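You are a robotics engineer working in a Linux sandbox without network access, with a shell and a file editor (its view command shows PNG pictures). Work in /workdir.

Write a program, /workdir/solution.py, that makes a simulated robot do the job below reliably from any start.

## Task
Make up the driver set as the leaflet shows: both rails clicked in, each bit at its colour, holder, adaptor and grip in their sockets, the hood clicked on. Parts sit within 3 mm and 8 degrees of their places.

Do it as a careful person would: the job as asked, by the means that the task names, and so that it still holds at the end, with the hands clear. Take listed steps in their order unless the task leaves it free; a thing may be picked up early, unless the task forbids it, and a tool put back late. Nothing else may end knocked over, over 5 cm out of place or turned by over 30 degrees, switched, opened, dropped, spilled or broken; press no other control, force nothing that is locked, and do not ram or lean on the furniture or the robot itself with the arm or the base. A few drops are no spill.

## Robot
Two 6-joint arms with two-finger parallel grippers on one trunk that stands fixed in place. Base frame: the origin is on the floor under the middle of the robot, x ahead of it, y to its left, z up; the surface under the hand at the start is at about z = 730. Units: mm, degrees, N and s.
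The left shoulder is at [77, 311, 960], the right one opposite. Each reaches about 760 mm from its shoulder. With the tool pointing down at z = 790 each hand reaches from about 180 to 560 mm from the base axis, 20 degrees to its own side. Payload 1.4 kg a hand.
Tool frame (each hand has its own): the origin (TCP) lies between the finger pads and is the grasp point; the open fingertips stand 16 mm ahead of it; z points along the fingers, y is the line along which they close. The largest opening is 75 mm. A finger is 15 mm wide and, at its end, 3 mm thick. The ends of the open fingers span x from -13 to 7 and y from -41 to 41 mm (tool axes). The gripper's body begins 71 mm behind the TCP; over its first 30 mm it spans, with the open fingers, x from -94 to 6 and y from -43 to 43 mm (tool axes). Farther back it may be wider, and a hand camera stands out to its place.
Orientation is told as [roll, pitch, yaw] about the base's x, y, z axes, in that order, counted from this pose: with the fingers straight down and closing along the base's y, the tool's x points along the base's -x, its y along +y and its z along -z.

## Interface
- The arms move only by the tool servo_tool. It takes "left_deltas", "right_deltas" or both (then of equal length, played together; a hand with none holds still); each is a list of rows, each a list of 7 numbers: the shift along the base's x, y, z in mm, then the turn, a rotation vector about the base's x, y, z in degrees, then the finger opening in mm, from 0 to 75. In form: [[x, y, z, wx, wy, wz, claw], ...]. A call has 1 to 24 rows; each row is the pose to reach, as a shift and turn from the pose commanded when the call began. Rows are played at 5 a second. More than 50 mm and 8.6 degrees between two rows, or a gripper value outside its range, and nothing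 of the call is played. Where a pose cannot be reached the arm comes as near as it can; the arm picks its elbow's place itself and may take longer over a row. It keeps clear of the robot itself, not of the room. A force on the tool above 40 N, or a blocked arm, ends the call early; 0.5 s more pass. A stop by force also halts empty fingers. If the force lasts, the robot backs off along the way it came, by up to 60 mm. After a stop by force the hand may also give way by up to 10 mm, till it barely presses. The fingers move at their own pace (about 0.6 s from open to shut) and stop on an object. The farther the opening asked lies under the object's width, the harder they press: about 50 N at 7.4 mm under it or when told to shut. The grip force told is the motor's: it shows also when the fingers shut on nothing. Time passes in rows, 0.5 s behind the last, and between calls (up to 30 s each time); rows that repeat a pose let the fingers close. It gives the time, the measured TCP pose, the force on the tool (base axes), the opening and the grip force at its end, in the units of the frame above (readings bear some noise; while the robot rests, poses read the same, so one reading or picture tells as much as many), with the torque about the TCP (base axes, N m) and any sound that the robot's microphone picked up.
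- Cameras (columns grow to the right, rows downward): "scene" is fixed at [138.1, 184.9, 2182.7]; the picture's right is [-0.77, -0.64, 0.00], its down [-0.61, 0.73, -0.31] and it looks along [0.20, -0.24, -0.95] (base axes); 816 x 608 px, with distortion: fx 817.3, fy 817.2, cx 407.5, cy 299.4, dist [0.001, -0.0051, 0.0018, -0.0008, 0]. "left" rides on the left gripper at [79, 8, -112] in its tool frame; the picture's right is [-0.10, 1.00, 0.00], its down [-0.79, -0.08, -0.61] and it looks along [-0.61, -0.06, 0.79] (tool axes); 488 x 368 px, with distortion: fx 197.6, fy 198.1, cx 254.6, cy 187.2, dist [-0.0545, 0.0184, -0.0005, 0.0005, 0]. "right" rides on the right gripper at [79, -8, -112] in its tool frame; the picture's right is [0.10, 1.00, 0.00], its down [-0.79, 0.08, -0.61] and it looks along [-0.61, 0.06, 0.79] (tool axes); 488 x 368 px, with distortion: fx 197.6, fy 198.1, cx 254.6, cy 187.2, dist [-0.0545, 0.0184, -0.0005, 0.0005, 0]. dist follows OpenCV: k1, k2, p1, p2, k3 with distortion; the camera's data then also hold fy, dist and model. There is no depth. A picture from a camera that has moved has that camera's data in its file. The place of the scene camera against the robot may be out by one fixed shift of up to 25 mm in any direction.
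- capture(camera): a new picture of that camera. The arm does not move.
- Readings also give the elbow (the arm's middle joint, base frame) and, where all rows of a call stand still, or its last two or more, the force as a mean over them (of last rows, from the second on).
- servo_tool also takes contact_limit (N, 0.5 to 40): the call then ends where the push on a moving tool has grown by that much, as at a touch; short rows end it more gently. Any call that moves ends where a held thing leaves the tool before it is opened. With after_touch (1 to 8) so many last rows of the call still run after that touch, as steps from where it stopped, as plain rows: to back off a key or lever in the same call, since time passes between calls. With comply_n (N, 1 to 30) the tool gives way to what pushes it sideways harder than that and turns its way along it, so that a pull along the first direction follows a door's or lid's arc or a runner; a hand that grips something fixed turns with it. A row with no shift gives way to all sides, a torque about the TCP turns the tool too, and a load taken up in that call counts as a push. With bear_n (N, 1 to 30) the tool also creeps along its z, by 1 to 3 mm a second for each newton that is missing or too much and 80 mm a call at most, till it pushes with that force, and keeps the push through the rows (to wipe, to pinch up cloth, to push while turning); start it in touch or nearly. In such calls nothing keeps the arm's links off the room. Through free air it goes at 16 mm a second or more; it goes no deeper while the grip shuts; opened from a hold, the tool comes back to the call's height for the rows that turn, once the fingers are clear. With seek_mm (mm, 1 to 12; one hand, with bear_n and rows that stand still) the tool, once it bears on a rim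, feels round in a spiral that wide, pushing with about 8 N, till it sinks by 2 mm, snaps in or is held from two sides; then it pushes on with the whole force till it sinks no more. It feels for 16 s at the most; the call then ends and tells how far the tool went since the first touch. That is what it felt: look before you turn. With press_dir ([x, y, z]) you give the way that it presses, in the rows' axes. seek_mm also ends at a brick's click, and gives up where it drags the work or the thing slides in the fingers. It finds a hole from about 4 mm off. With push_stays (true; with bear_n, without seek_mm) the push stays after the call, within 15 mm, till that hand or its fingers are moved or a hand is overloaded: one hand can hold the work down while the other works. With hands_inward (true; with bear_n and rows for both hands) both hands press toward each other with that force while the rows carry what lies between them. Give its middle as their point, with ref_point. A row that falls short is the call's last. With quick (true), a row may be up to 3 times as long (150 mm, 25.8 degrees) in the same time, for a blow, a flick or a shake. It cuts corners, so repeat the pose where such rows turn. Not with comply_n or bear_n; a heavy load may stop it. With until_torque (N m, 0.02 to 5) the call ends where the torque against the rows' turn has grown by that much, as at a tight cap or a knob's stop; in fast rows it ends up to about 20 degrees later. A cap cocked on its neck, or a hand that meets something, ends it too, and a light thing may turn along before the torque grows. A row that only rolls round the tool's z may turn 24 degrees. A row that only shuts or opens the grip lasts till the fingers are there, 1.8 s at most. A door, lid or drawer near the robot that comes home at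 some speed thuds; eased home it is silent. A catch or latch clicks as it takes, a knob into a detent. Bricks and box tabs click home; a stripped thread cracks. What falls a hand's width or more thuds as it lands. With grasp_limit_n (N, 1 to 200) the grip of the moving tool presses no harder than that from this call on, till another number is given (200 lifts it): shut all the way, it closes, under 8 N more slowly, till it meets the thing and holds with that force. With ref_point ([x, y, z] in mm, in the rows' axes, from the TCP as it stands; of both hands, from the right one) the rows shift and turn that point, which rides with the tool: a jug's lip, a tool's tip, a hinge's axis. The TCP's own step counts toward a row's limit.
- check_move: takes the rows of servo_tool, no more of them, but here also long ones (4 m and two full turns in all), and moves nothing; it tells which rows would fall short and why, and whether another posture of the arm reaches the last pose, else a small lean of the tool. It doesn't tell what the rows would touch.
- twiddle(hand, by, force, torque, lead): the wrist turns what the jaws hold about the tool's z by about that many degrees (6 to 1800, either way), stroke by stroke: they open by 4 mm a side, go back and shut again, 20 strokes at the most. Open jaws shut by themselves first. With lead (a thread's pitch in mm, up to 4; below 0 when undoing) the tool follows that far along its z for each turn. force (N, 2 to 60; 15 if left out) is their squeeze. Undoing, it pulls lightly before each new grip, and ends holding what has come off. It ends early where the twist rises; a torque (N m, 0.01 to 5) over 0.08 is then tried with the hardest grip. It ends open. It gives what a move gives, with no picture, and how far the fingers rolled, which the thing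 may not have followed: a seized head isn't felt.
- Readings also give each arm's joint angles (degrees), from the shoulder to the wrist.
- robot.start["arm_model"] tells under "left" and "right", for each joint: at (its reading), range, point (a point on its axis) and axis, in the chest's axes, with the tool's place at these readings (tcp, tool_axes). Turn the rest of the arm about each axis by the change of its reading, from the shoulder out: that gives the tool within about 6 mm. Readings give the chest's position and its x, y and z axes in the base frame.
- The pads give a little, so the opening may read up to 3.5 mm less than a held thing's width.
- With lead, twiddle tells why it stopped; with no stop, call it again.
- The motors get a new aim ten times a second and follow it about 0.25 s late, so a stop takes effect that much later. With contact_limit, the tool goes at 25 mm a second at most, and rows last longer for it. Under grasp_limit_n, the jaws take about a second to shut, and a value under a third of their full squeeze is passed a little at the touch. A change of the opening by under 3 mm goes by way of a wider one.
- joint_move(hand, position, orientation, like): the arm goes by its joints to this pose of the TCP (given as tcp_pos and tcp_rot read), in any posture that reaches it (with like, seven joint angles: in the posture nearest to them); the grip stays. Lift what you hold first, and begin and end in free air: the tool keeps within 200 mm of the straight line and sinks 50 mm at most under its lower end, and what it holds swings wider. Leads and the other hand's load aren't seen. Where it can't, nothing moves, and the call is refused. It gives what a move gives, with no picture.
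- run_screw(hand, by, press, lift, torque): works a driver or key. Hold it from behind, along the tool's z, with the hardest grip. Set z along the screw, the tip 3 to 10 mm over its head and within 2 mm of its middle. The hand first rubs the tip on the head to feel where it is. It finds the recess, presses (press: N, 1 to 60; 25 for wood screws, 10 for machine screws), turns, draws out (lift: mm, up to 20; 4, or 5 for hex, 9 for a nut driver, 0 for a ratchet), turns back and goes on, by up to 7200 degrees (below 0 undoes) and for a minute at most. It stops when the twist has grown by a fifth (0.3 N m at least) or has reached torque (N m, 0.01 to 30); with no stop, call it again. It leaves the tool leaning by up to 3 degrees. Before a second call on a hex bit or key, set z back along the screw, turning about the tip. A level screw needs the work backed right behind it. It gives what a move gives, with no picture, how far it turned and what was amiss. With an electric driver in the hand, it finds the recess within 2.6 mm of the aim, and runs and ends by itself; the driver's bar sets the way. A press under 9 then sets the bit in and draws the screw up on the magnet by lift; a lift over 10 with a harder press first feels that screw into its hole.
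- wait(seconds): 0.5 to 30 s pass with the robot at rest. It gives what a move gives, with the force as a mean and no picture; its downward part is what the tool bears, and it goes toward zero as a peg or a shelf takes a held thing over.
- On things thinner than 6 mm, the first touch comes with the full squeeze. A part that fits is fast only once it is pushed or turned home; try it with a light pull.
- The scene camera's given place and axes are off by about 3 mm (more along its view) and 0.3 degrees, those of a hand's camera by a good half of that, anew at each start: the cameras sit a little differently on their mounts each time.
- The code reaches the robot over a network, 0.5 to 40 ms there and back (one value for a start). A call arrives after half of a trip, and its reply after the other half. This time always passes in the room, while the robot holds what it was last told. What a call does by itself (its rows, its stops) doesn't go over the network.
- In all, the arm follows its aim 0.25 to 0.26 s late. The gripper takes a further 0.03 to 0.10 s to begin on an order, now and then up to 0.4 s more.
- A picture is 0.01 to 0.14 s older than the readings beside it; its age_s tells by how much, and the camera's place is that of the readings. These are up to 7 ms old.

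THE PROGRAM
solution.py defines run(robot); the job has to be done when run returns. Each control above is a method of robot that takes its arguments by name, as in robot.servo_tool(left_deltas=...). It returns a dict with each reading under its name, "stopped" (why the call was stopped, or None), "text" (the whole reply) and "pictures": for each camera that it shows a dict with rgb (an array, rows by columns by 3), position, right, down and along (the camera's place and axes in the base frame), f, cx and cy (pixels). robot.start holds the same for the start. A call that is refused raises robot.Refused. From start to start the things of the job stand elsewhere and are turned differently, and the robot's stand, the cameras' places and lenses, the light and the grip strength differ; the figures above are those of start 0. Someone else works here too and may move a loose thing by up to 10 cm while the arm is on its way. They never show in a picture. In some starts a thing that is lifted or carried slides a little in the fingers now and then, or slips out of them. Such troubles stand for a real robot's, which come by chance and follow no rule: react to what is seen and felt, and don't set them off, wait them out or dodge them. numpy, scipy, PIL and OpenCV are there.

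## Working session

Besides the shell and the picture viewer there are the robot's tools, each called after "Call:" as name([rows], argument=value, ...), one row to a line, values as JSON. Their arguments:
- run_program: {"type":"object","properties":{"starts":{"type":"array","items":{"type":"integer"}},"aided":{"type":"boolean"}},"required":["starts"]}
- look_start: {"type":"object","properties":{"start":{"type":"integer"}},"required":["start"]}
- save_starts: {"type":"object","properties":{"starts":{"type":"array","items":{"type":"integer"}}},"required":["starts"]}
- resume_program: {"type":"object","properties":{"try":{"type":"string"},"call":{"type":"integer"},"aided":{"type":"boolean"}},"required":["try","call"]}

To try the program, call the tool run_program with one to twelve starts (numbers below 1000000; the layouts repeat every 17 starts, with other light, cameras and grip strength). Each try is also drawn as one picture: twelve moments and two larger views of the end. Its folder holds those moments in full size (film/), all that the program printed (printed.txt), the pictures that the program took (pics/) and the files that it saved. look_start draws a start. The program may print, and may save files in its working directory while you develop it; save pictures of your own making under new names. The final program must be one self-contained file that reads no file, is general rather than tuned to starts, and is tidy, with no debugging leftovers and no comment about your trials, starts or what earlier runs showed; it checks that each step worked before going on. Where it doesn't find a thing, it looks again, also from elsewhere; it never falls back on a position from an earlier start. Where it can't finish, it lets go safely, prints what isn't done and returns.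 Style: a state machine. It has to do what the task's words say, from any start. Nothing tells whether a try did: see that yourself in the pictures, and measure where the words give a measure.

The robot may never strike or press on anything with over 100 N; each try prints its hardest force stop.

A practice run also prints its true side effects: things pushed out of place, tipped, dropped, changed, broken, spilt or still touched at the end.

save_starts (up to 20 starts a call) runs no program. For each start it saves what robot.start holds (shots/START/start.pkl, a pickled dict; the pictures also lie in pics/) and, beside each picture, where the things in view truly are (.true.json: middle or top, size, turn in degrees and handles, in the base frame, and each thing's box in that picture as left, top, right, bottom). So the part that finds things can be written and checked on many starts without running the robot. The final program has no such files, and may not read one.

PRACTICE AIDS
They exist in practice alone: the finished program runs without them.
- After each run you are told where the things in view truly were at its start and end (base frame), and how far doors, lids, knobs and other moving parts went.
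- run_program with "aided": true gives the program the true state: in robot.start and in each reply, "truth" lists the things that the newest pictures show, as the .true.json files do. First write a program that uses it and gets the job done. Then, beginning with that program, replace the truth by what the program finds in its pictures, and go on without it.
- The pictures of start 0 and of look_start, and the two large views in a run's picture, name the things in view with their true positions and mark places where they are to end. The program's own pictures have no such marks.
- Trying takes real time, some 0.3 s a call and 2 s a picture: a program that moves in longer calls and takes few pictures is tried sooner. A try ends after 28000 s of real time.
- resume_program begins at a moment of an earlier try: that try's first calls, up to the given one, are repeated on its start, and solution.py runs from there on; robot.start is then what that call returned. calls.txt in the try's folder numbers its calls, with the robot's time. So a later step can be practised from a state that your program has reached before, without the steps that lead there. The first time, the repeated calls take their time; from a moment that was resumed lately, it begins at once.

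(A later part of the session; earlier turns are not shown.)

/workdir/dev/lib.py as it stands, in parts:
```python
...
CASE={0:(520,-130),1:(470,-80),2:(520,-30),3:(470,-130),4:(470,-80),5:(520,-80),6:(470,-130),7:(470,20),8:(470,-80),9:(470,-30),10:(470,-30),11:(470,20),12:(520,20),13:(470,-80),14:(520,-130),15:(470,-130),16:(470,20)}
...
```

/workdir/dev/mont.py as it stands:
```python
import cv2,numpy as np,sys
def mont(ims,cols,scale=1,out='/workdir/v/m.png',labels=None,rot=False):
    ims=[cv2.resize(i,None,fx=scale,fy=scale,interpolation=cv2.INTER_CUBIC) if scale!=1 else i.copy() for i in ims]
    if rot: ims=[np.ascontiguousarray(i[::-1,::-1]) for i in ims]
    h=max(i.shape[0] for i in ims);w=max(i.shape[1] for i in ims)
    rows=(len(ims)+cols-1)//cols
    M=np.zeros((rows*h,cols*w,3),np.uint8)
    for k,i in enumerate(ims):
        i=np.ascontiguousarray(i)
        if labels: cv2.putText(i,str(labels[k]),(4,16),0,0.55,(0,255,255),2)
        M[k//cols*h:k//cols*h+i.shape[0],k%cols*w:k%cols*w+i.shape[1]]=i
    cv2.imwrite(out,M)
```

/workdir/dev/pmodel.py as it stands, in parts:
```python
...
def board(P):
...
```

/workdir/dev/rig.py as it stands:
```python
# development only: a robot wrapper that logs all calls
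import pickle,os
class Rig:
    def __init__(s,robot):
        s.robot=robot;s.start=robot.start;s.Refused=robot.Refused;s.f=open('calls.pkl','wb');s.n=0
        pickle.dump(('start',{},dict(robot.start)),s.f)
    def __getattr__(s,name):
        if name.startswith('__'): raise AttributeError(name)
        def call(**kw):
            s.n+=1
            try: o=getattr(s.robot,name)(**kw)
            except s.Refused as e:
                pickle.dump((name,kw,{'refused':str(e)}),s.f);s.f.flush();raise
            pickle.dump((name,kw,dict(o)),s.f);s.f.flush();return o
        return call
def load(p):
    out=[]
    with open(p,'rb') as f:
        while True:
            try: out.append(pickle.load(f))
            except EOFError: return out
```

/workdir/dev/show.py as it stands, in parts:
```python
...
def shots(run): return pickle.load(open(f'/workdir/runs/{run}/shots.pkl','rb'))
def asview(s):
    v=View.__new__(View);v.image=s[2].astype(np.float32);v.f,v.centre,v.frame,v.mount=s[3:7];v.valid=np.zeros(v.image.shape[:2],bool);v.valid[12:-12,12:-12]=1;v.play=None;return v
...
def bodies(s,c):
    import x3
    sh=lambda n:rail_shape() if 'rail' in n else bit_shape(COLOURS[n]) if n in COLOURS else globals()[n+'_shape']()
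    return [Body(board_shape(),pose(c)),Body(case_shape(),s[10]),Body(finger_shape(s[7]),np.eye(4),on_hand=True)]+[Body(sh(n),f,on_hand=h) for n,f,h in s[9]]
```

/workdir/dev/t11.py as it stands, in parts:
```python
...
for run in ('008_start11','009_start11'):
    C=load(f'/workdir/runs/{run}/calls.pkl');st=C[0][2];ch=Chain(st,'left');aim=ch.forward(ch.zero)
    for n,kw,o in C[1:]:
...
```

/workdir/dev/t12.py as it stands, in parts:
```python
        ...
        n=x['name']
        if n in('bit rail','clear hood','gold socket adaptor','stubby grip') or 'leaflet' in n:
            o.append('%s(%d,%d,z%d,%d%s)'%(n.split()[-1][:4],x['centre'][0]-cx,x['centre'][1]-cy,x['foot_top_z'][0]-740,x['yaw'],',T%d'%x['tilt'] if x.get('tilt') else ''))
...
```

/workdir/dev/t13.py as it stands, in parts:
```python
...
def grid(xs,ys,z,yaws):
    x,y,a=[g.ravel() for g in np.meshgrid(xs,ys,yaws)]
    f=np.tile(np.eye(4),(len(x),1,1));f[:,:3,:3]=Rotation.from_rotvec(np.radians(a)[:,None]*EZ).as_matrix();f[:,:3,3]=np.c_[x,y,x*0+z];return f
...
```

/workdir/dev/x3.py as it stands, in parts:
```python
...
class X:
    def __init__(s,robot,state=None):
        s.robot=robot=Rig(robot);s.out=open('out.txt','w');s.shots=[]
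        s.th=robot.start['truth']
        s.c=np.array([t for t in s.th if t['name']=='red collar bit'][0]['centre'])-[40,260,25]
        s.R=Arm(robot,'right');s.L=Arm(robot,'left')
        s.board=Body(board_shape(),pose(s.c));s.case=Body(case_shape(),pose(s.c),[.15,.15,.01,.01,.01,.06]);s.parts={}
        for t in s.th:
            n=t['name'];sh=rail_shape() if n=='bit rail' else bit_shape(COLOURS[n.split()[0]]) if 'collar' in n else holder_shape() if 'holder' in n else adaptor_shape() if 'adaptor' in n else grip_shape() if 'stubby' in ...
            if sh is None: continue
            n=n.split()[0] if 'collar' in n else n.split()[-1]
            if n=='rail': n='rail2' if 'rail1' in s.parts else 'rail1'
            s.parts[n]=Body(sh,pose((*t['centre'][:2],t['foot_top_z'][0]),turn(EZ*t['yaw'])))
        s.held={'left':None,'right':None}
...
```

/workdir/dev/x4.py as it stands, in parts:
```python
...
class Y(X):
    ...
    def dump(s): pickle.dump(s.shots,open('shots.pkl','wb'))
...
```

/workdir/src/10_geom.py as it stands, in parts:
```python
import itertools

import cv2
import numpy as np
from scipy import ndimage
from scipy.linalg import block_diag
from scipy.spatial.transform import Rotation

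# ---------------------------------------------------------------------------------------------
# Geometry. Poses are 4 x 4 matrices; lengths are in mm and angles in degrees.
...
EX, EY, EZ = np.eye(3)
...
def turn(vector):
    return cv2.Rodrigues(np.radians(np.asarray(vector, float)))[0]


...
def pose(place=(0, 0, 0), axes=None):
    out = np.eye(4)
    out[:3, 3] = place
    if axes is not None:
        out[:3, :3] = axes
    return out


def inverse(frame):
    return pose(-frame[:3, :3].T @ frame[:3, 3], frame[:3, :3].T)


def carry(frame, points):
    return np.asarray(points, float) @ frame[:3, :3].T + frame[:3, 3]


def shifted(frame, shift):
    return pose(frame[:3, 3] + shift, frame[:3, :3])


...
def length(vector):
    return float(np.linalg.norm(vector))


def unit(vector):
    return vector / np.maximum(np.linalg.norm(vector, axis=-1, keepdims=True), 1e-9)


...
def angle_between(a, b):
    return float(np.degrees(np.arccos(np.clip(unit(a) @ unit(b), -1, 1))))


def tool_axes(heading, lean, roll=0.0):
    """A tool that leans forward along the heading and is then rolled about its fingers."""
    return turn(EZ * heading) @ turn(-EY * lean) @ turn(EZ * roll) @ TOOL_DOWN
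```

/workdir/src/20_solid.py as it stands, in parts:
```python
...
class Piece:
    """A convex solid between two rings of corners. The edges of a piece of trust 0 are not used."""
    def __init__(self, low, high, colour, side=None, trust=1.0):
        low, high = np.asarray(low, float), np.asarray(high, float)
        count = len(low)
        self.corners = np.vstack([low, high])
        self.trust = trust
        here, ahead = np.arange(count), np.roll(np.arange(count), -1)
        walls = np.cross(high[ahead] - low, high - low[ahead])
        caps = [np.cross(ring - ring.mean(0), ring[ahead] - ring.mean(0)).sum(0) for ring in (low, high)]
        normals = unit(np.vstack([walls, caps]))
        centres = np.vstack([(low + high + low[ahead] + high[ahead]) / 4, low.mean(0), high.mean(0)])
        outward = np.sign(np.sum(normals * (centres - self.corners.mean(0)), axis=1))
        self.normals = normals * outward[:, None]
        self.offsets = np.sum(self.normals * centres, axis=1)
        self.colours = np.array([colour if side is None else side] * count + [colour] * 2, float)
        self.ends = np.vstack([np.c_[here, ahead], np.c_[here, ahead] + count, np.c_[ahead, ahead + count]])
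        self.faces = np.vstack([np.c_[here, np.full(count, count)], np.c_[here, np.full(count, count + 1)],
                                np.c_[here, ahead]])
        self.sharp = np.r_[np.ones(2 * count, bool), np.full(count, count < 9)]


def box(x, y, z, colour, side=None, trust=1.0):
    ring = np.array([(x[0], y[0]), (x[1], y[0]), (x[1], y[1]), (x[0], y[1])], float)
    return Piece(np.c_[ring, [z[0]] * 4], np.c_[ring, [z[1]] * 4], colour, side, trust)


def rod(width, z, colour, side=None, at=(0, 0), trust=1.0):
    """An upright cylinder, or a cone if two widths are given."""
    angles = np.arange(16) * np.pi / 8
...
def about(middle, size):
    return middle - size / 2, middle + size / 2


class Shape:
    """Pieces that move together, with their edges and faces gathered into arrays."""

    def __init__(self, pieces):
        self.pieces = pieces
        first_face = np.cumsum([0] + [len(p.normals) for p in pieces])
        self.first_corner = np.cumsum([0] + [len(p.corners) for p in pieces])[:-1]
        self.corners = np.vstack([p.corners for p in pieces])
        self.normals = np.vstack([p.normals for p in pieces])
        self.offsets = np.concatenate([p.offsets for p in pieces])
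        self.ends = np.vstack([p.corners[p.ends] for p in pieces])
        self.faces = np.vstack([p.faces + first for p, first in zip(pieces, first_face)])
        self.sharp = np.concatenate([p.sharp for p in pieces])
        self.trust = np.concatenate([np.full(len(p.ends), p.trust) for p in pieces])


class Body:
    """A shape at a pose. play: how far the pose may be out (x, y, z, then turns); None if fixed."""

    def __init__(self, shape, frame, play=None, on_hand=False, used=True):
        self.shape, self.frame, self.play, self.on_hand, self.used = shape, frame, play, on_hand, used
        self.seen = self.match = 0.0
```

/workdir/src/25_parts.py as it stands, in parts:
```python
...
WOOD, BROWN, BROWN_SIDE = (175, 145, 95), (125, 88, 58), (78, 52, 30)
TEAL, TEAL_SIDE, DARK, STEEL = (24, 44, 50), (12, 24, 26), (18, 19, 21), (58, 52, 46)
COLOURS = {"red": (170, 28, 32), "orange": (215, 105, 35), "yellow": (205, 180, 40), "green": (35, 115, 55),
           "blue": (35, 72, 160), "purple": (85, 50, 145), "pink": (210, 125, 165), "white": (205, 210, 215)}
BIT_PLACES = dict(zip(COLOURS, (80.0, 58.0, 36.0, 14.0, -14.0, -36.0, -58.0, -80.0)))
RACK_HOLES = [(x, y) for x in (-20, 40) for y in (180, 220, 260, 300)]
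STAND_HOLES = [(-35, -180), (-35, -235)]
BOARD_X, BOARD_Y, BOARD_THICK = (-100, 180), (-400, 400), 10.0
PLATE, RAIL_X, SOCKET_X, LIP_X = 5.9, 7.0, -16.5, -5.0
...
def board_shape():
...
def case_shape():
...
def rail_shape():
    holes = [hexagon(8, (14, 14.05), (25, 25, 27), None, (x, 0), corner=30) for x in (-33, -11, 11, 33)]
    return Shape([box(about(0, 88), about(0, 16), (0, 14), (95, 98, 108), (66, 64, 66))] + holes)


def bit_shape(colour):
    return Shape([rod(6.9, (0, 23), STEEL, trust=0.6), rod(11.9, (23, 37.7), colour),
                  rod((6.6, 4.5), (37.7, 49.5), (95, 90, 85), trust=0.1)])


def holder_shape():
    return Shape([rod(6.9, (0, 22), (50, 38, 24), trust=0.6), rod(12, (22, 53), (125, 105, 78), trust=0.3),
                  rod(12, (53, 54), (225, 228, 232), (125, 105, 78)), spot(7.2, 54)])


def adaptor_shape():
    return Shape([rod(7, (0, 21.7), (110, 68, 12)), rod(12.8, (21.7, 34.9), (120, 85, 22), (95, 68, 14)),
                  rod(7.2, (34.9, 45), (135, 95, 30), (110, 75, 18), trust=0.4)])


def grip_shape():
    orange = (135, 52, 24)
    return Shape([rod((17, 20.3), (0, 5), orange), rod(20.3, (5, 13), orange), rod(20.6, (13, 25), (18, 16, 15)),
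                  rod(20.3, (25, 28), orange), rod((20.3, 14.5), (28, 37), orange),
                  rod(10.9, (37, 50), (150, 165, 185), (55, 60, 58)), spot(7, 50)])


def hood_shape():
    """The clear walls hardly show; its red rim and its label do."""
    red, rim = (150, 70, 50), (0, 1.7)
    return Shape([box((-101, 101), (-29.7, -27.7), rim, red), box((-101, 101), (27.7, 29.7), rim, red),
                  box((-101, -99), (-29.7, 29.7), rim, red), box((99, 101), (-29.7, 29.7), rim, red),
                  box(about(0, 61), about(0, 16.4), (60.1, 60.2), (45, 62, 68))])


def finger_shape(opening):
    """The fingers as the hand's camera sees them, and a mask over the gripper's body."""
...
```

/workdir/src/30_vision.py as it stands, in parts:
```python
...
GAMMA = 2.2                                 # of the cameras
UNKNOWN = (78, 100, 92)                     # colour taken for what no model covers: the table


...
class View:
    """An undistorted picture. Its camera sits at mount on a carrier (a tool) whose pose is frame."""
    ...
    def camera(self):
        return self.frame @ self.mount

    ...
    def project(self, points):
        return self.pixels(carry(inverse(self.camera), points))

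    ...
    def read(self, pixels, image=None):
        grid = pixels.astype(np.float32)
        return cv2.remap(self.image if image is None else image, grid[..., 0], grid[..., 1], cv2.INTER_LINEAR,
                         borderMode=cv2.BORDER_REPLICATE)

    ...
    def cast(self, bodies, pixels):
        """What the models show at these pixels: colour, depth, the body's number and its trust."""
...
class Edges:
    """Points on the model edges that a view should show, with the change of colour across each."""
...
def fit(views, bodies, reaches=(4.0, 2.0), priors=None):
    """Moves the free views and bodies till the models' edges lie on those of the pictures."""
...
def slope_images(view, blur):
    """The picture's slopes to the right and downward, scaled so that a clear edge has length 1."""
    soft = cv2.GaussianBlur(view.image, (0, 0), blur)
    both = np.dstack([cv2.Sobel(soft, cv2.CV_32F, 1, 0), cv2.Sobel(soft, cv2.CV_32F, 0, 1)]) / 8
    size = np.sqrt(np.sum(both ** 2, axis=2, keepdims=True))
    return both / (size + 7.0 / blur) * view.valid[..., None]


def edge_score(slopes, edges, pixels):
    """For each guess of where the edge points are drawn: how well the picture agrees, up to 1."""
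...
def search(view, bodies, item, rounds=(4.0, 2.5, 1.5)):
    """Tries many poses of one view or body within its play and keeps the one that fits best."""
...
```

View /workdir/v/a.png

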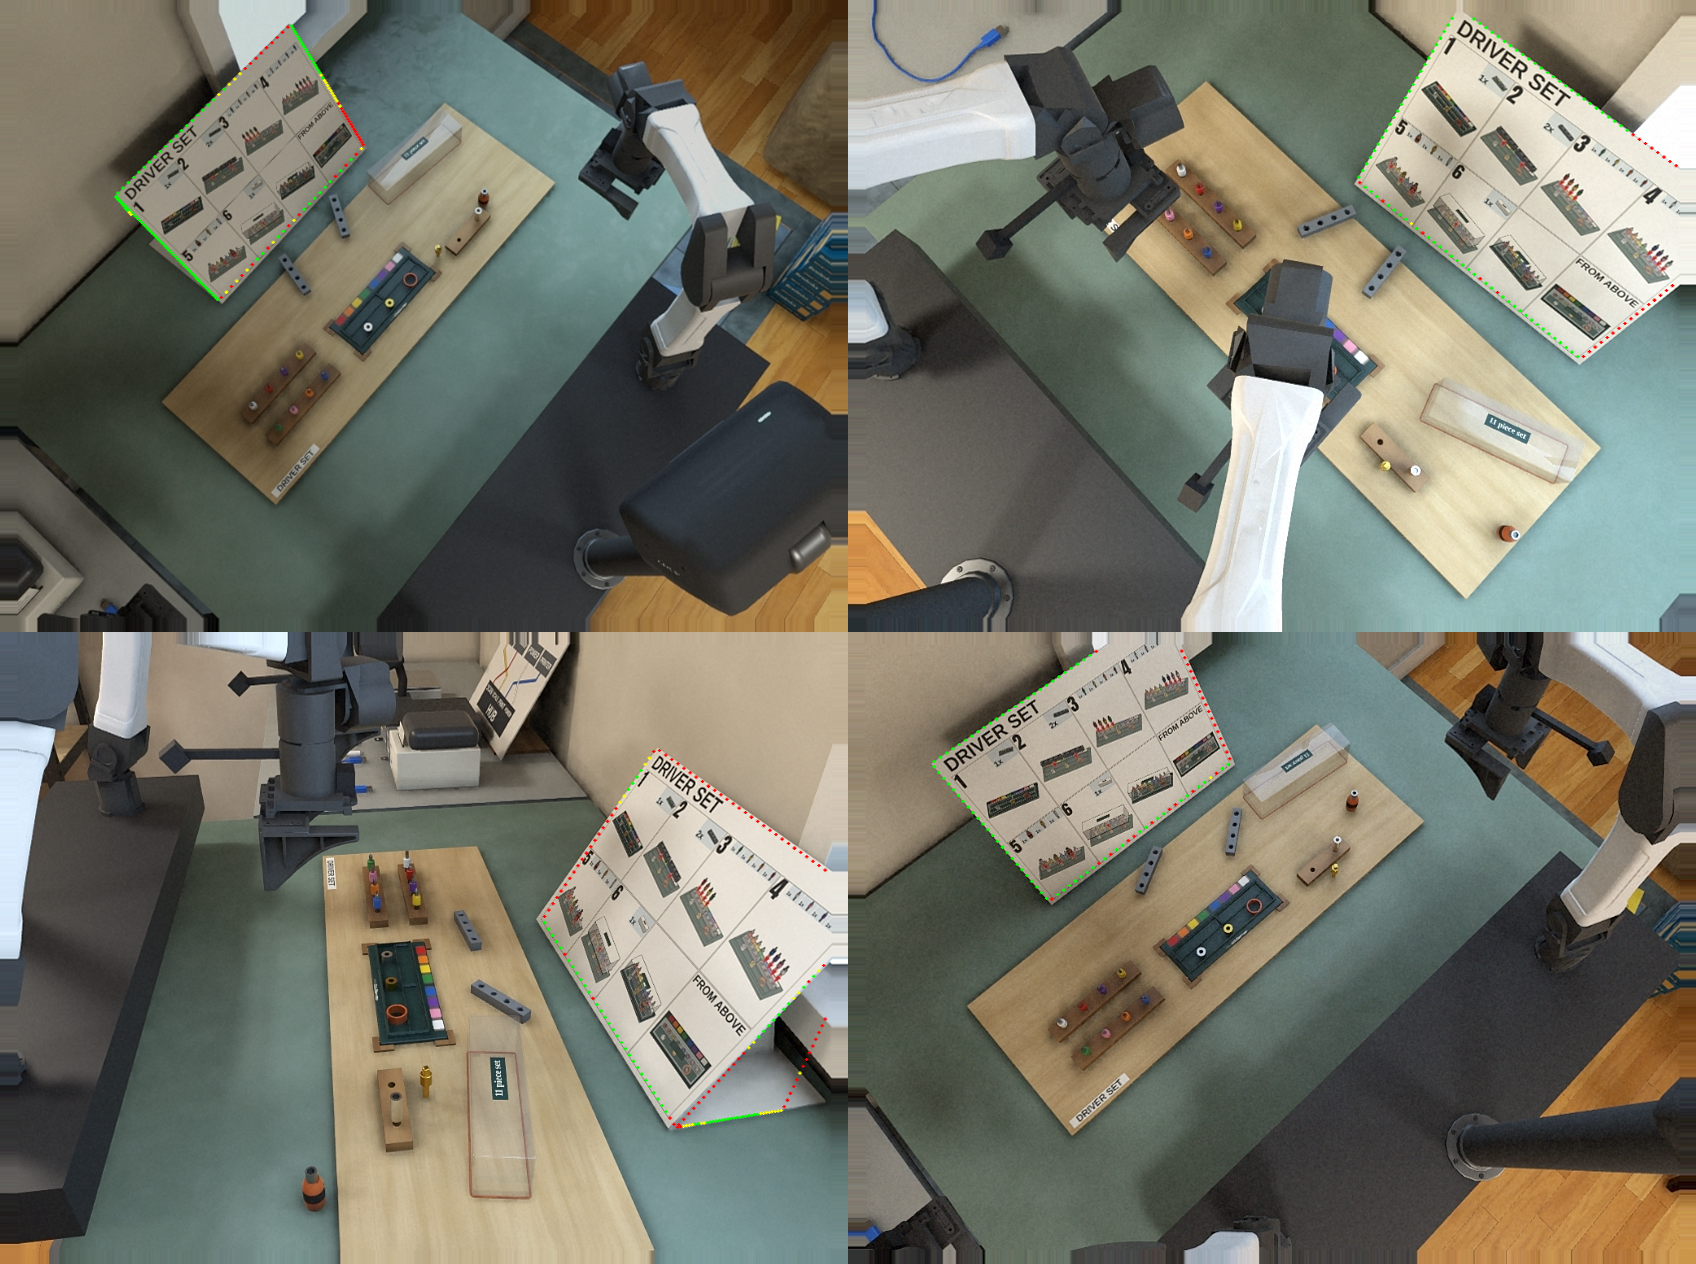

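```bash
cd /workdir/dev; cat > t14.py <<'E'
from lib import *
from scipy.optimize import least_squares
exec(open('t13.py').read().split('ims=[]')[0])
obs={0:dict(TL=(115,196),TR=(292,24),BL=(221,304),BR=(367,148)),16:dict(TL=(933-848,763-632),BL=(1050-848,904-632),BR=(1238-848,768-632)),9:dict(BL=(1354-848,185),BR=(1579-848,364)),13:dict(TL=(656,749-632),BL=(537,920-632),BR=(672,1128-632))}
V={}
for s in obs:
    st=pickle.load(open(f'/workdir/shots/{s}/start.pkl','rb'));v=View(st['pictures']['scene'])
    b=Body(Shape(board_shape().pieces+case_shape().pieces[:9]),pose((*CASE[s],740)));v.play=np.array([15,15,15,.3,.3,.3]);search(v,[b],v);fit([v],[b],(4,2,1.5));V[s]=v;print(b.match)
def res(p):
    w,l,t,z=p[:4];o=[]
    for k,s in enumerate(obs):
        f=pose((CASE[s][0]+p[4+3*k],CASE[s][1]+p[5+3*k],730+z),turn(EZ*p[6+3*k]))
        for n,uv in obs[s].items():
            u=l*(n[0]=='T');o+=list(V[s].project(carry(f,[u*np.sin(np.radians(t)),w/2*(1 if n[1]=='L' else -1),u*np.cos(np.radians(t))]))-uv)
    return o
r=least_squares(res,[420,297,28,0]+[240,0,0]*4);print(r.x,r.fun)
E
python3 t14.py
```

```text
0.795896096502711
0.8112469107539537
0.5020826105385587
0.7802227825563807
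[423.81 302.44  29.42  -4.19 235.53 -15.15   0.54 226.4  -20.25  -2.69 240.32 -95.92   4.18 246.41 -48.31   4.57] [ 0.02  0.32 -0.21  0.19 -0.08 -0.59  0.31  0.04 -0.05 -0.36  0.28  0.33 -0.23  0.11 -0.27 -0.25  0.26  0.2  -0.15 -0.    0.21  0.13 -0.03 -0.03]
```

```bash
cd /workdir; python3 - <<'E'
import re
p='src/20_solid.py';s=open(p).read()
s=s.replace('''        self.sharp = np.r_[np.ones(2 * count, bool), np.full(count, count < 9)]
''','''        self.sharp = np.r_[np.ones(2 * count, bool), np.full(count, count < 9)]

    def samples(self):
        """Points well inside, the more the larger the piece looks."""
        low, high = self.corners.min(0), self.corners.max(0)
        rim = np.minimum(1.6, (high - low) / 2.1)
        points = low + rim + (high - low - 2 * rim) * qmc.Halton(3, scramble=False).random(120)[1:]
        inside = (points @ self.normals.T < self.offsets - 0.8 * np.abs(self.normals) @ rim).all(1)
        return points[inside][:int(min(np.prod(np.sort(high - low)[1:]) / 14, 40))]
''')
s=s.replace('''    """Pieces that move together, with their edges and faces gathered into arrays."""

    def __init__(self, pieces):
        self.pieces = pieces
''','''    """Pieces that move together. Clear ones take up room, but do not show."""

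    def __init__(self, pieces, clear=()):
        self.pieces, self.bulk = pieces, pieces + list(clear)
''')
s=s.replace('''        self.trust = np.concatenate([np.full(len(p.ends), p.trust) for p in pieces])
''','''        self.trust = np.concatenate([np.full(len(p.ends), p.trust) for p in pieces])

    @functools.cached_property
    def cloud(self):
        """Points along all edges, for finding out what the shape would run into."""
        points = np.vstack([np.linspace(a, b, int(length(b - a) / 8) + 2)
                            for piece in self.bulk for a, b in piece.corners[piece.ends]])
        return points[np.unique(np.floor(points / 6), axis=0, return_index=True)[1]]
''')
s=s.replace('''        self.seen = self.match = 0.0
''','''        self.seen = self.match = 0.0
        self.spread = None
''')
open(p,'w').write(s)
p='src/10_geom.py';s=open(p).read()
s=s.replace('import itertools\n','import functools\nimport itertools\n').replace('from scipy import ndimage\n','').replace('import Rotation\n','import Rotation\nfrom scipy.stats import qmc\n')
s=s.replace('''def shifted(frame, shift):
    return pose(frame[:3, 3] + shift, frame[:3, :3])
''','''def carry_each(frames, points):
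    """The points as each of many frames carries them."""
    return np.float32(points) @ np.float32(frames[:, :3, :3]).swapaxes(1, 2) + np.float32(frames[:, None, :3, 3])


def shifted(frames, shift):
    out = np.array(frames)
    out[..., :3, 3] += shift
    return out


def level_poses(places, headings):
    """Every heading at every place."""
    turns = np.array([pose(axes=turn(EZ * heading)) for heading in headings])
    return shifted(np.tile(turns, (len(places), 1, 1)), np.repeat(places, len(turns), axis=0))


def lattice(*ranges):
    return np.stack(np.meshgrid(*ranges, indexing="ij"), -1).reshape(-1, len(ranges)).astype(float)
''')
open(p,'w').write(s)
p='src/25_parts.py';s=open(p).read()
s=s.replace('''                  box(about(0, 61), about(0, 16.4), (60.1, 60.2), (45, 62, 68))])
''','''                  box(about(0, 61), about(0, 16.4), (60.1, 60.2), (45, 62, 68))],
                 [box(about(x, 25), about(0, 58), (0, 60), DARK) for x in np.arange(-87.5, 88, 25)])


def leaflet_shape():
    """The sloping sheet; its origin is the middle of its lower edge."""
    ring = np.array([(0, 0), (148, 261), (149, 261), (149, 0)])
    return Shape([Piece(*(np.c_[ring[:, 0], [y] * 4, ring[:, 1]] for y in (-212, 212)), UNKNOWN, (215, 210, 195))])
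''')
s=s.replace('''COLOURS = {''','''UNKNOWN = (78, 100, 92)                     # taken for whatever no model covers: the table's colour
COLOURS = {''')
open(p,'w').write(s)
p='src/30_vision.py';s=open(p).read()
s=s.replace('''UNKNOWN = (78, 100, 92)                     # colour taken for what no model covers: the table
''','')
s+='''

def sweep(view, bodies, body, frames, blur):
    """Puts a body at that one of the frames at which its edges fit the picture best."""
    edges, slopes = Edges(view, bodies, spacing=6.0), slope_images(view, blur)
    scores = [edge_score(slopes, edges, view.pixels(carry_each(inverse(view.camera) @ some, edges.local)))
              for some in np.array_split(frames, len(frames) // 1000 + 1)]
    body.frame = frames[np.concatenate(scores).argmax()]
'''
open(p,'w').write(s)
E
cat > src/32_relief.py <<'E'


# ---------------------------------------------------------------------------------------------
# Free room: a map of heights, and the hand as a cloud of points.
# ---------------------------------------------------------------------------------------------

TIP, TIP_HALF, TIP_THICK = 16.2, 7.3, 3.5   # a fingertip: ahead of the TCP, half its width, its thickness
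MARGINS = ((1, 0.2), (3, 2.5), (9, 8.0), (20, 18.0))        # grades of clearance: sideways, upward


class Relief:
    """How high things stand around the board, as it is and widened by each grade of clearance."""

    def __init__(self, board, bodies):
        self.corner = np.r_[board.frame[:2, 3] - (400, 750), 0]
        self.height = np.full((850, 1500), board.frame[2, 3] - BOARD_THICK, np.float32)
        for body in bodies:
            for piece in body.shape.bulk:
                self.add(piece, shifted(body.frame, -self.corner))
        grown, done, self.grades = self.height, 0, []
        for sideways, upward in MARGINS:
            size = (2 * (sideways - done) + 1,) * 2
            grown = cv2.dilate(grown, cv2.getStructuringElement(cv2.MORPH_ELLIPSE if sideways < 10 else 0, size))
            self.grades.append(grown + np.float32(upward))
            done = sideways
        self.grades = np.array(self.grades)

    def add(self, piece, frame):
        corners = carry(frame, piece.corners)
        low = np.clip(np.floor(corners[:, :2].min(0)), 0, self.height.shape).astype(int)
        high = np.clip(np.ceil(corners[:, :2].max(0)) + 1, 0, self.height.shape).astype(int)
        if (high <= low).any():
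            return
        covered = np.zeros(high - low, np.uint8)
        cv2.fillConvexPoly(covered, cv2.convexHull(np.int32((corners[:, 1::-1] - low[::-1]) * 8)), 1, cv2.LINE_8, 3)
        x, y = np.ogrid[low[0]:high[0], low[1]:high[1]]
        top = np.full(covered.shape, corners[:, 2].max())
        for normal, offset in zip(piece.normals @ frame[:3, :3].T, piece.offsets):
            if normal[2] > 0.3:
                top = np.minimum(top, (offset + normal @ frame[:3, 3] - normal[0] * x - normal[1] * y) / normal[2])
        patch = self.height[low[0]:high[0], low[1]:high[1]]
        np.maximum(patch, top, out=patch, where=covered > 0, casting="unsafe")

    def cells(self, points):
        at = np.clip(points[..., :2] - np.float32(self.corner[:2] - 0.5), 0, np.float32(self.height.shape) - 1)
        return at[..., 0].astype(np.int32), at[..., 1].astype(np.int32)

    def under(self, points):
        return self.height[self.cells(points)]

    def touches(self, points, grade):
        """Which points lack the clearance of their grade."""
        return points[..., 2] < self.grades[(grade, *self.cells(points))]

    def open_places(self, places, radius):
        """Which places have nothing but their own level within this distance."""
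        near = lattice(*[np.arange(-radius, radius + 1, 3)] * 2, [0])
        heights = self.under(places[:, None] + near[np.linalg.norm(near, axis=1) <= radius])
        return (heights.max(1) < places[:, 2] + 1) & (self.under(places) > places[:, 2] - 1)


def hand_cloud():
    """Points on the shut hand, how each moves with the opening, and the grade of clearance it needs."""
    points, sides, grades = [], [], []
    depths, fars, thicks = (-44.5, -12.2, 0, 10, TIP), (-60, -28.3, -17, -8.5, -TIP_HALF), (21.3, 7.3, 5, 3.6, TIP_THICK)
    for side, z in itertools.product((1, -1), (TIP, 12, 7, 2, -4, -12, -22, -33, -44.5)):
        far, thick = np.interp(z, depths, fars), np.interp(z, depths, thicks)
        across = np.linspace(TIP_HALF, far, 4 if z > 0 else 5)
        ring = [(x, side * thick, z) for x in across] + [(x, 0, z) for x in across[[0, -1]]]
        points, sides, grades = points + ring, sides + [side / 2] * len(ring), grades + [int(z < -5)] * len(ring)
    body = [(x, y, z) for x, y, z in lattice(np.linspace(-94, 8, 6), np.linspace(-46, 46, 5), (-64, -100))
            if abs(y) > 40 or abs(x + 43) > 45]
    body += [(50 * np.cos(a) - 44, 50 * np.sin(a), z) for a, z in lattice(np.arange(8) * np.pi / 4, (-140, -190, -240))]
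    body += [(79, 0, -112) + turn(-EY * 37.6) @ corner for corner in lattice((-17, 17), (-25, 0, 25), (-22, 3))]
    body += [(25, 0, -145), (55, 0, -135)]
    return (np.float32(points + body), np.float32(np.outer(sides + [0] * len(body), EY)),
            np.array(grades + [2] * len(body)))


HAND, HAND_SPREAD, HAND_GRADES = hand_cloud()


def hand_at(tools, openings):
    """The hand's cloud at each of these poses and openings."""
    return carry_each(tools, HAND + np.float32(openings).reshape(-1, 1, 1) * HAND_SPREAD)


def upward(tool):
    """The way out of a grasp: as steep as can be in the plane of the pads."""
    return unit(EZ - tool[2, 1] * tool[:3, 1])


def opened(tools, gap):
    """Where a hand with sloping jaws has to be so that its lower finger stays put as they open."""
    return shifted(tools, gap * np.clip(tools[..., 2:3, 1] / 0.25, -1, 1) * tools[..., :3, 1])
E
cat > src/34_kinds.py <<'E'


# ---------------------------------------------------------------------------------------------
# The parts: how each kind can lie, be held and go into its place.
# ---------------------------------------------------------------------------------------------

def jaws_at(point, axes, drop):
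    """The tool's pose when its pads hold a point and their lowest corner is that far below it."""
    x, _, z = -upward(pose(axes=axes)) @ axes
    pad = 4.4 * x
    return pose(point - axes @ (pad, 0, (TIP * z + TIP_HALF * abs(x) - drop - pad * x) / z), axes)


class Grasps:
    """Ways to hold a part: the tool's pose on it, the jaws' width, a cost, and whether it may be seated so."""

    def __init__(self, rows):
        self.rows = list(rows)
        self.tools, self.widths, self.costs, self.final = (np.array(column) for column in zip(*self.rows))


class Part(Body):
    """A loose thing. In the case its foot goes to seat, passing the rim of its place at the height entry."""

    def __init__(self, name, shape, seat, entry):
        super().__init__(shape, None)
        self.name, self.seat, self.entry = name, pose(seat, turn(-90 * EZ)), entry
        self.middle = np.array([0, 0, shape.cloud[:, 2].max() / 2])
        self.found = self.seated = self.askew = self.keyed = False
        self.anchor, self.misses, self.tries = None, [], 0

    @property
    def centre(self):
        return carry(self.frame, self.middle)


class Peg(Part):
    """A round part that is held at its waist. lead_in: how far a six-sided foot goes in at any turn."""

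    def __init__(self, name, shape, seat, entry, width, waist, lead_in=None):
        super().__init__(name, shape, seat, entry)
        self.width, self.waist, self.lead_in = width, waist, lead_in
        self.lying = pose((-waist, 0, width / 2), turn(90 * EY))
        self.rests = [(np.eye(4), [0]), (self.lying, range(0, 360, 10))]

    def resting_play(self, shift, spin):
        upright = self.frame[2, 2] > 0.9
        return np.array([shift, shift, 0.1, 0.3, 0.3, 0.01 if upright else spin])

    def seats(self):
        """Turns about its axis at which it may go in."""
        return level_poses([(0, 0, 0)], range(0, 360, 60 if self.keyed else 20))

    def stages(self):
        """Poses in which it can be put down, each with the poses from which it falls into that one."""
        return [(np.eye(4), []), (self.lying, [])]

    @functools.cached_property
    def grasps(self):
        rows, radius = [], self.width / 2
        for heading, lean, drop in lattice(range(0, 360, 15), (-10, 0, 10, 20, 30, 40, 50), (9.5, 5.5)):
            tool = jaws_at((0, 0, self.waist), tool_axes(heading, lean), drop)
            rows.append((tool, self.width, 0.8 * (drop < 7), lean >= 0))
        for heading, lean, tilt, floor in lattice((0, 180), (-37, -33, -29, -25, -15, 0, 15, 25, 33, 38),
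                                                  (0, 15, -15), (0.5, 2.8)):
            drop = (radius - floor - (radius + TIP_THICK) * abs(np.sin(np.radians(tilt)))) / np.cos(np.radians(tilt))
            if drop > 2.4:
                tool = jaws_at((0, 0, radius), turn(EX * tilt) @ tool_axes(heading, lean), drop)
                rows.append((inverse(self.lying) @ tool, self.width, 0.5 + max(5 - drop, 0), False))
        return Grasps(rows)

    def squared(self, frame):
        """A pose in the hand, made such as the shut jaws leave it."""
        waist, axis = carry(frame, (0, 0, self.waist)), frame[:3, 2]
        axes = turn(np.degrees(np.cross(axis, unit(axis * (1, 0, 1))))) @ frame[:3, :3]
        return pose(waist * (1, 0, 1) - axes[:, 2] * self.waist, axes)


class Block(Part):
    """A long box that is held across its width. floor: how far above its foot the fingers have to end."""

    def __init__(self, name, shape, seat, entry, size, floor, rolls=(0,)):
        super().__init__(name, shape, seat, entry)
        self.size, self.width, self.floor = size, size[1], floor
        self.faces = [self.rolled(roll) for roll in rolls]
        self.rests = [(face, range(0, 360 if roll else 180, 6)) for face, roll in zip(self.faces[:2], rolls)]

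    def rolled(self, angle):
        """Its pose on a floor when it is rolled about its length."""
        cos, sin = np.abs(turn(EX * angle)[1:, 1])
        axes = turn(EX * angle)
        return pose(EZ * (self.size[1] * sin + self.size[2] * cos) / 2 - axes @ self.middle, axes)

    def resting_play(self, shift, spin):
        return np.array([shift, shift, 0.1, 0.1, 0.1, spin * 50 / self.size[0]])

    def seats(self):
        return level_poses([(0, 0, 0)], (0, 180))

    def stages(self):
        if self.frame[2, 2] > 0.9 and not self.on_hand or len(self.faces) == 1:
            return [(self.faces[0], [])]
        return [(self.faces[0], [self.rolled(34), self.rolled(-34)])] + [(face, []) for face in self.faces[1:]]

    @functools.cached_property
    def grasps(self):
        rows = []
        for face in self.faces:
            upright = face is self.faces[0]
            wide, high = self.size[1:] if upright else self.size[:0:-1]
            level = {self.floor: 0.0, max(high - 26, 3.0): 0.0} if upright else {3.0: 0.0, high - 6.0: 0.7}
            for tilt in (0, 8, -8, 15, -15, 21, -21, 26, -26, 30, -30, 34, -34, 37, -37, 40, -40):
                cos, sin = np.cos(np.radians(tilt)), np.sin(np.radians(tilt))
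                ends = level if tilt == 0 else {max(high - (wide * abs(sin) + 11) / cos - 2, 0.4): 1.0}
                for (floor, cost), heading, lean, along in itertools.product(
                        ends.items(), (0, 180), (-12, 0, 10, 20, 28, 35, 42), (0, 9, -9, 18, -18, 33, -33)):
                    near = np.array([along, np.copysign(wide / 2, -tilt), floor + TIP_THICK * abs(sin)])
                    rise = high - near[2]
                    width, overlap = wide * cos + rise * abs(sin), rise * cos - wide * abs(sin)
                    if overlap > 1.0 and width < 69:
                        tipped = turn(EX * tilt)
                        point = near + tipped @ (0, np.copysign(width / 2, tilt), 4)
                        tool = jaws_at(point, tipped @ tool_axes(heading, lean), 4)
                        rows.append((inverse(face) @ tool, width, cost + (along / 24) ** 2 + 12 * sin ** 2 + 8 / overlap,
                                     upright and tilt == 0 and floor >= self.floor and abs(along) < 20))
        return Grasps(rows)

    def squared(self, frame):
        """A pose in the hand, made such as the shut jaws leave it."""
        across = frame[:3, 1 + int(abs(frame[1, 2]) > abs(frame[1, 1]))]
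        axes = turn(unit(np.cross(across, EY * across[1])) * angle_between(across, EY * across[1])) @ frame[:3, :3]
        return pose(carry(frame, self.middle) * (1, 0, 1) - axes @ self.middle, axes)


def set_of_parts():
    """The parts in the leaflet's order."""
    parts = [Block("rail", rail_shape(), (RAIL_X, y, PLATE), 5.1, (88, 16, 14), 7.0, (0, 90, -90)) for y in (47, -47)]
    parts += [Peg(name + " bit", bit_shape(COLOURS[name]), (RAIL_X, y, 8), 12, 12, 31, 3) for name, y in BIT_PLACES.items()]
    return parts + [Peg("holder", holder_shape(), (SOCKET_X, 60, PLATE), 13, 12, 38, 2),
                    Peg("adaptor", adaptor_shape(), (SOCKET_X, 0, PLATE), 13, 13, 29, 2),
                    Peg("grip", grip_shape(), (SOCKET_X, -60, PLATE), 11.6, 20, 26),
                    Block("hood", hood_shape(), (LIP_X, 0, PLATE), 6.2, (200, 58, 60), 34.0)]
E
cat > src/36_finder.py <<'E'


# ---------------------------------------------------------------------------------------------
# Finding parts: first by colours that nothing known explains, then by their edges.
# ---------------------------------------------------------------------------------------------

def tones(colours):
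    """Colours as brightness and tint, scaled so that 1 is a plain difference."""
    colours = np.float32(colours) + 10
    total = colours.sum(-1, keepdims=True)
    return np.concatenate([np.log(total) / 0.4, colours / total / 0.035], -1)


def apart(these, those):
    gap = these - those
    return np.sqrt(np.einsum("...c,...c->...", gap, gap))


class Finder:
    """What one view shows besides the known bodies, of which the board is the first."""

    def __init__(self, view, bodies, relief):
        self.view, self.bodies, self.relief = view, bodies, relief
        rows, columns = view.valid.shape
        self.grid = np.stack(np.meshgrid(np.arange(0, columns, 2.0), np.arange(0, rows, 2.0)), -1)
        drawn, _, owner, _ = view.cast(bodies, self.grid)
        soft = cv2.GaussianBlur(view.image, (0, 0), 0.7)
        coarse, valid = soft[::2, ::2], view.valid[::2, ::2]
        wood = valid & (drawn == WOOD).all(-1)
        gain = np.median(coarse[wood], axis=0) / WOOD if wood.sum() > 300 else np.ones(3)
        table = valid & (owner < 0) & (apart(tones(coarse / gain), tones(UNKNOWN)) < 2)
        if table.sum() > 300:
            drawn[owner < 0] = np.median(coarse[table], axis=0) / gain
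        self.tones = tones(soft / gain)
        self.odd = apart(self.tones, tones(cv2.medianBlur(np.uint8(soft), 61) / gain))
        expected = tones(np.pad(drawn.repeat(2, 0).repeat(2, 1), ((2, 2), (2, 2), (0, 0)), "edge"))
        for down, right in itertools.product((0, 2, 4), repeat=2):
            self.odd = np.minimum(self.odd, apart(self.tones, expected[down:down + rows, right:right + columns]))
        hand = np.isin(owner, [k for k, body in enumerate(bodies) if body.on_hand]).astype(np.uint8)
        self.open = view.valid & (cv2.dilate(hand, np.ones((3, 3))).repeat(2, 0).repeat(2, 1)[:rows, :columns] == 0)

    def evidence(self, part):
        """Points inside the part, and for each a picture of how much each pixel speaks for it."""
        pieces = [piece for piece in part.shape.pieces if np.ptp(piece.corners, axis=0).min() > 2.5
                  or np.ptp(piece.corners, axis=0)[:2].min() > 15]
        samples = [piece.samples() for piece in pieces]
        maps = []
        for piece in pieces:
            unlike = np.minimum(*(apart(self.tones * LENIENT, tones(colour) * LENIENT) for colour in piece.colours[[0, -1]]))
            maps.append(np.clip(np.minimum(self.odd, 2.5) - np.maximum(unlike, 0.6), -1, 1.5) * self.open)
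        which = np.repeat(np.arange(len(pieces)), [len(points) for points in samples])
        weights = np.array([2.0 if np.ptp(piece.corners, axis=0)[:2].min() > 11 else 1.0 for piece in pieces])[which]
        return np.vstack(samples), which, weights / weights.sum(), np.array(maps)

    def likeness(self, evidence, frames):
        """How well the colours fit the part at each frame, and how much of it is in sight."""
        points, which, weights, maps = evidence
        pixels = self.view.pixels(carry_each(inverse(self.view.camera) @ frames, points))
        at = np.clip(pixels + 0.5, 0, np.float32(self.open.shape[::-1]) - 1).astype(np.int32)
        return maps[which, at[..., 1], at[..., 0]] @ weights, self.open[at[..., 1], at[..., 0]] @ weights

    def guesses(self, part, evidence):
        """The part in each of its rests at each pixel that has its colours."""
        points, which, weights, maps = evidence
        main = np.bincount(which, weights).argmax()
        anchor = points[which == main].mean(0)
        strength = cv2.blur(maps[main].clip(0), (5, 5))[::2, ::2]
        top = self.bodies[0].frame[2, 3]
        ground = self.view.ground(self.grid, top + anchor[2] / 2) - self.view.camera[:3, 3]
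        strength[(np.linalg.norm(ground, axis=-1) > SIGHT) | (ground @ self.view.camera[:3, 2] < 0)] = 0
        pixels = self.grid[strength > max(0.15, np.sort(strength, axis=None)[-700])]
        for rest, headings in part.rests:
            held = carry(rest, anchor)
            for floor in (top - BOARD_THICK, top, top + 9):
                places = self.view.ground(pixels, floor + held[2]) - EZ * held[2]
                places = places[np.abs(self.relief.under(places) - floor) < 6]
                if len(places):
                    yield level_poses(places, headings) @ shifted(rest, -held * (1, 1, 0))

    def settle(self, part, frame):
        """Fits the part from this frame. It lies askew unless the floor under it is level."""
        trial = Body(part.shape, frame)
        others = [Body(body.shape, body.frame, None, body.on_hand, False) for body in self.bodies]
        cloud = carry(frame, part.shape.cloud)
        low = cloud[cloud[:, 2] < cloud[:, 2].min() + 5]
        floor, top = cloud[:, 2].min(), self.bodies[0].frame[2, 3]
        trial.askew = floor > top + 4 or self.relief.under(low).max() > floor + 4
        part.frame, before = frame, part.frame
        trial.play = np.array([4, 4, 4, 9, 9, 6]) if trial.askew else part.resting_play(3, 6)
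        part.frame = before
        search(self.view, others + [trial], trial, rounds=(2.0, 1.2))
        fit([self.view], others + [trial], (2.5, 1.5))
        return trial

    def spot(self, part, frames=None, taken=()):
        """The best fit of the part in this view, if there is a good one away from the places taken."""
        evidence = self.evidence(part)
        batches = [some for batch in (self.guesses(part, evidence) if frames is None else [frames])
                   for some in np.array_split(batch, len(batch) // 4000 + 1)]
        if not batches:
            return None
        frames, scores = np.concatenate(batches), np.concatenate([self.likeness(evidence, some)[0] for some in batches])
        centres = carry_each(frames, [part.middle])[:, 0]
        for place in taken:
            scores[np.linalg.norm(centres - place, axis=1) < 9] = -1
        best = None
        for _ in range(6):
            k = scores.argmax()
            if scores[k] < (0.1 if best is None else 0.6 * best.colour):
                break
            trial = self.settle(part, frames[k])
            trial.colour, trial.sight = (value[0] for value in self.likeness(evidence, trial.frame[None]))
            trial.merit = trial.match + 0.5 * min(trial.colour, 1.0)
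            if best is None or trial.merit > best.merit:
                best = trial
            alike = np.abs(frames[:, 2, 2] - frames[k, 2, 2]) < 0.5
            scores[alike & (np.linalg.norm(centres - centres[k], axis=1) < 14)] = -1
        return best


LENIENT = np.float32([0.7, 0.55, 0.55, 0.55])
SIGHT = 420.0
E
cat > dev/t15.py <<'E'
from show import *
from rig import load
def data(run,tags,every=1):
    S=shots(run);C=load(f'/workdir/runs/{run}/calls.pkl');s0=int(run.split('start')[1])%17
    for s in [s for s in S if s[0] in tags][::every]: yield run,s,C[s[11]][2]['truth'],s0
TN={'rail':'bit rail','holder':'silver bit holder','adaptor':'gold socket adaptor','grip':'stubby grip','hood':'clear hood'}
D=[]
for r in('012_start7','012_start27'): D+=list(data(r,('tour','drop'),2))
for r in('010_start6','010_start11','010_start16','011_start13','011_start4'): D+=list(data(r,('','over')))
P=[p for p in set_of_parts()][1:];rows=[]
for run,s,T,s0 in D:
    v=asview(s);c=CASE[s0]+(740,);b=Body(board_shape(),pose(c));cs=Body(case_shape(),s[10]);B=[b,cs,Body(finger_shape(s[7]),np.eye(4),on_hand=True)]
    t0=time.time();F=Finder(v,B,Relief(b,B[:2]));t1=time.time()
    for p in P:
        tr=[np.array(t['centre']) for t in T if t['name']==TN.get(p.name,p.name.replace(' bit',' collar bit'))]
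        vis=[t for t in tr if v.inside(v.project(t)) and F.open[tuple(v.project(t)[::-1].astype(int))] and length(t-v.camera[:3,3])<400]
        fr=None
        if isinstance(p,Peg) and p.lead_in and not '012' in run and p.name!='adaptor': fr=level_poses(np.c_[RACK_HOLES+STAND_HOLES,[0]*10]+c,[0])
        r=F.spot(p,fr);e=min([length(carry(r.frame,p.middle)-t) for t in tr]+[999]) if r else None
        rows.append((run,s[11],p.name,bool(vis),e,r and (r.colour,r.match,r.sight,r.seen,length(r.frame[:3,3]-v.camera[:3,3]))))
print(len(D),t1-t0,time.time()-t1);pickle.dump(rows,open('/workdir/v/det.pkl','wb'))
E
cat > dev/t16.py <<'E'
from lib import *
rows=pickle.load(open('/workdir/v/det.pkl','rb'))
f=lambda r:'%d/%d'%(100*r[5][0],100*r[5][1])
for n in dict.fromkeys(r[2] for r in rows):
    R=[r for r in rows if r[2]==n];g=[r for r in R if r[5] and r[4]<8];b=[r for r in R if r[5] and r[4]>=8]
    print(n,'hit',len(g),'missed',sum(r[3] and not(r[5] and r[4]<8) for r in R),'worst',[f(r) for r in sorted(g,key=lambda r:r[5][1]+.5*min(r[5][0],1))[:6]],'false',len(b),[f(r)+'(%d)'%r[4] for r in sorted(b,key=lambda r:-r[5][1]-.5*min(r[5][0],1))[:6]])
E
cd dev; time python3 t15.py; python3 t16.py
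```

```text
35 0.09907269477844238 1.4385607242584229
rail hit 14 missed 7 worst ['98/79', '86/99', '131/93', '91/98', '122/94', '131/95'] false 21 ['75/87(172)', '81/80(107)', '36/97(215)', '66/79(155)', '104/61(171)', '56/81(155)']
red bit hit 19 missed 2 worst ['-2/80', '39/67', '32/72', '29/73', '42/72', '44/75'] false 3 ['67/64(23)', '86/51(196)', '20/56(161)']
orange bit hit 14 missed 2 worst ['45/54', '72/47', '59/54', '79/51', '65/59', '46/77'] false 10 ['49/100(170)', '62/88(30)', '21/82(8)', '9/62(251)', '14/54(130)', '37/41(259)']
yellow bit hit 14 missed 3 worst ['56/54', '54/59', '40/70', '46/75', '51/74', '36/86'] false 7 ['-3/87(152)', '67/47(157)', '27/67(142)', '2/63(153)', '19/45(138)', '-3/55(139)']
green bit hit 7 missed 3 worst ['43/41', '3/62', '14/61', '36/52', '28/61', '8/74'] false 5 ['34/82(283)', '62/68(85)', '-14/100(288)', '25/63(90)', '32/41(10)']
blue bit hit 13 missed 4 worst ['87/34', '59/75', '58/77', '41/89', '63/80', '32/95'] false 8 ['52/92(312)', '11/100(199)', '59/70(310)', '1/97(320)', '22/66(200)', '5/43(155)']
purple bit hit 8 missed 10 worst ['21/55', '15/68', '28/66', '22/72', '44/64', '20/82'] false 11 ['62/100(22)', '65/97(265)', '28/89(19)', '33/85(250)', '18/80(262)', '27/74(33)']
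pink bit hit 8 missed 2 worst ['-69/48', '32/53', '9/67', '70/45', '20/76', '41/70'] false 11 ['61/77(71)', '64/75(137)', '63/72(135)', '18/81(13)', '69/47(20)', '86/36(9)']
white bit hit 8 missed 3 worst ['12/91', '24/89', '34/91', '28/98', '110/79', '111/82'] false 8 ['84/95(339)', '108/29(286)', '27/61(299)', '97/22(175)', '143/21(402)', '62/34(238)']
holder hit 4 missed 11 worst ['3/53', '0/96', '0/100', '26/90'] false 22 ['62/100(220)', '57/100(361)', '117/58(183)', '117/57(336)', '77/49(583)', '0/86(572)']
adaptor hit 13 missed 4 worst ['100/48', '149/49', '137/52', '149/52', '142/62', '148/66'] false 19 ['139/91(15)', '113/84(10)', '90/62(313)', '124/50(38)', '40/78(223)', '31/67(177)']
grip hit 8 missed 0 worst ['94/35', '35/78', '32/81', '44/79', '42/80', '33/85'] false 8 ['18/55(510)', '-17/63(412)', '15/45(395)', '2/48(409)', '17/36(409)', '2/38(345)']
hood hit 7 missed 12 worst ['57/86', '57/93', '91/86', '89/98', '108/95', '116/96'] false 28 ['84/79(181)', '75/67(226)', '99/54(429)', '67/62(371)', '73/56(205)', '87/46(345)']
real	1m38.878s
user	2m10.226s
sys	0m1.437s
```

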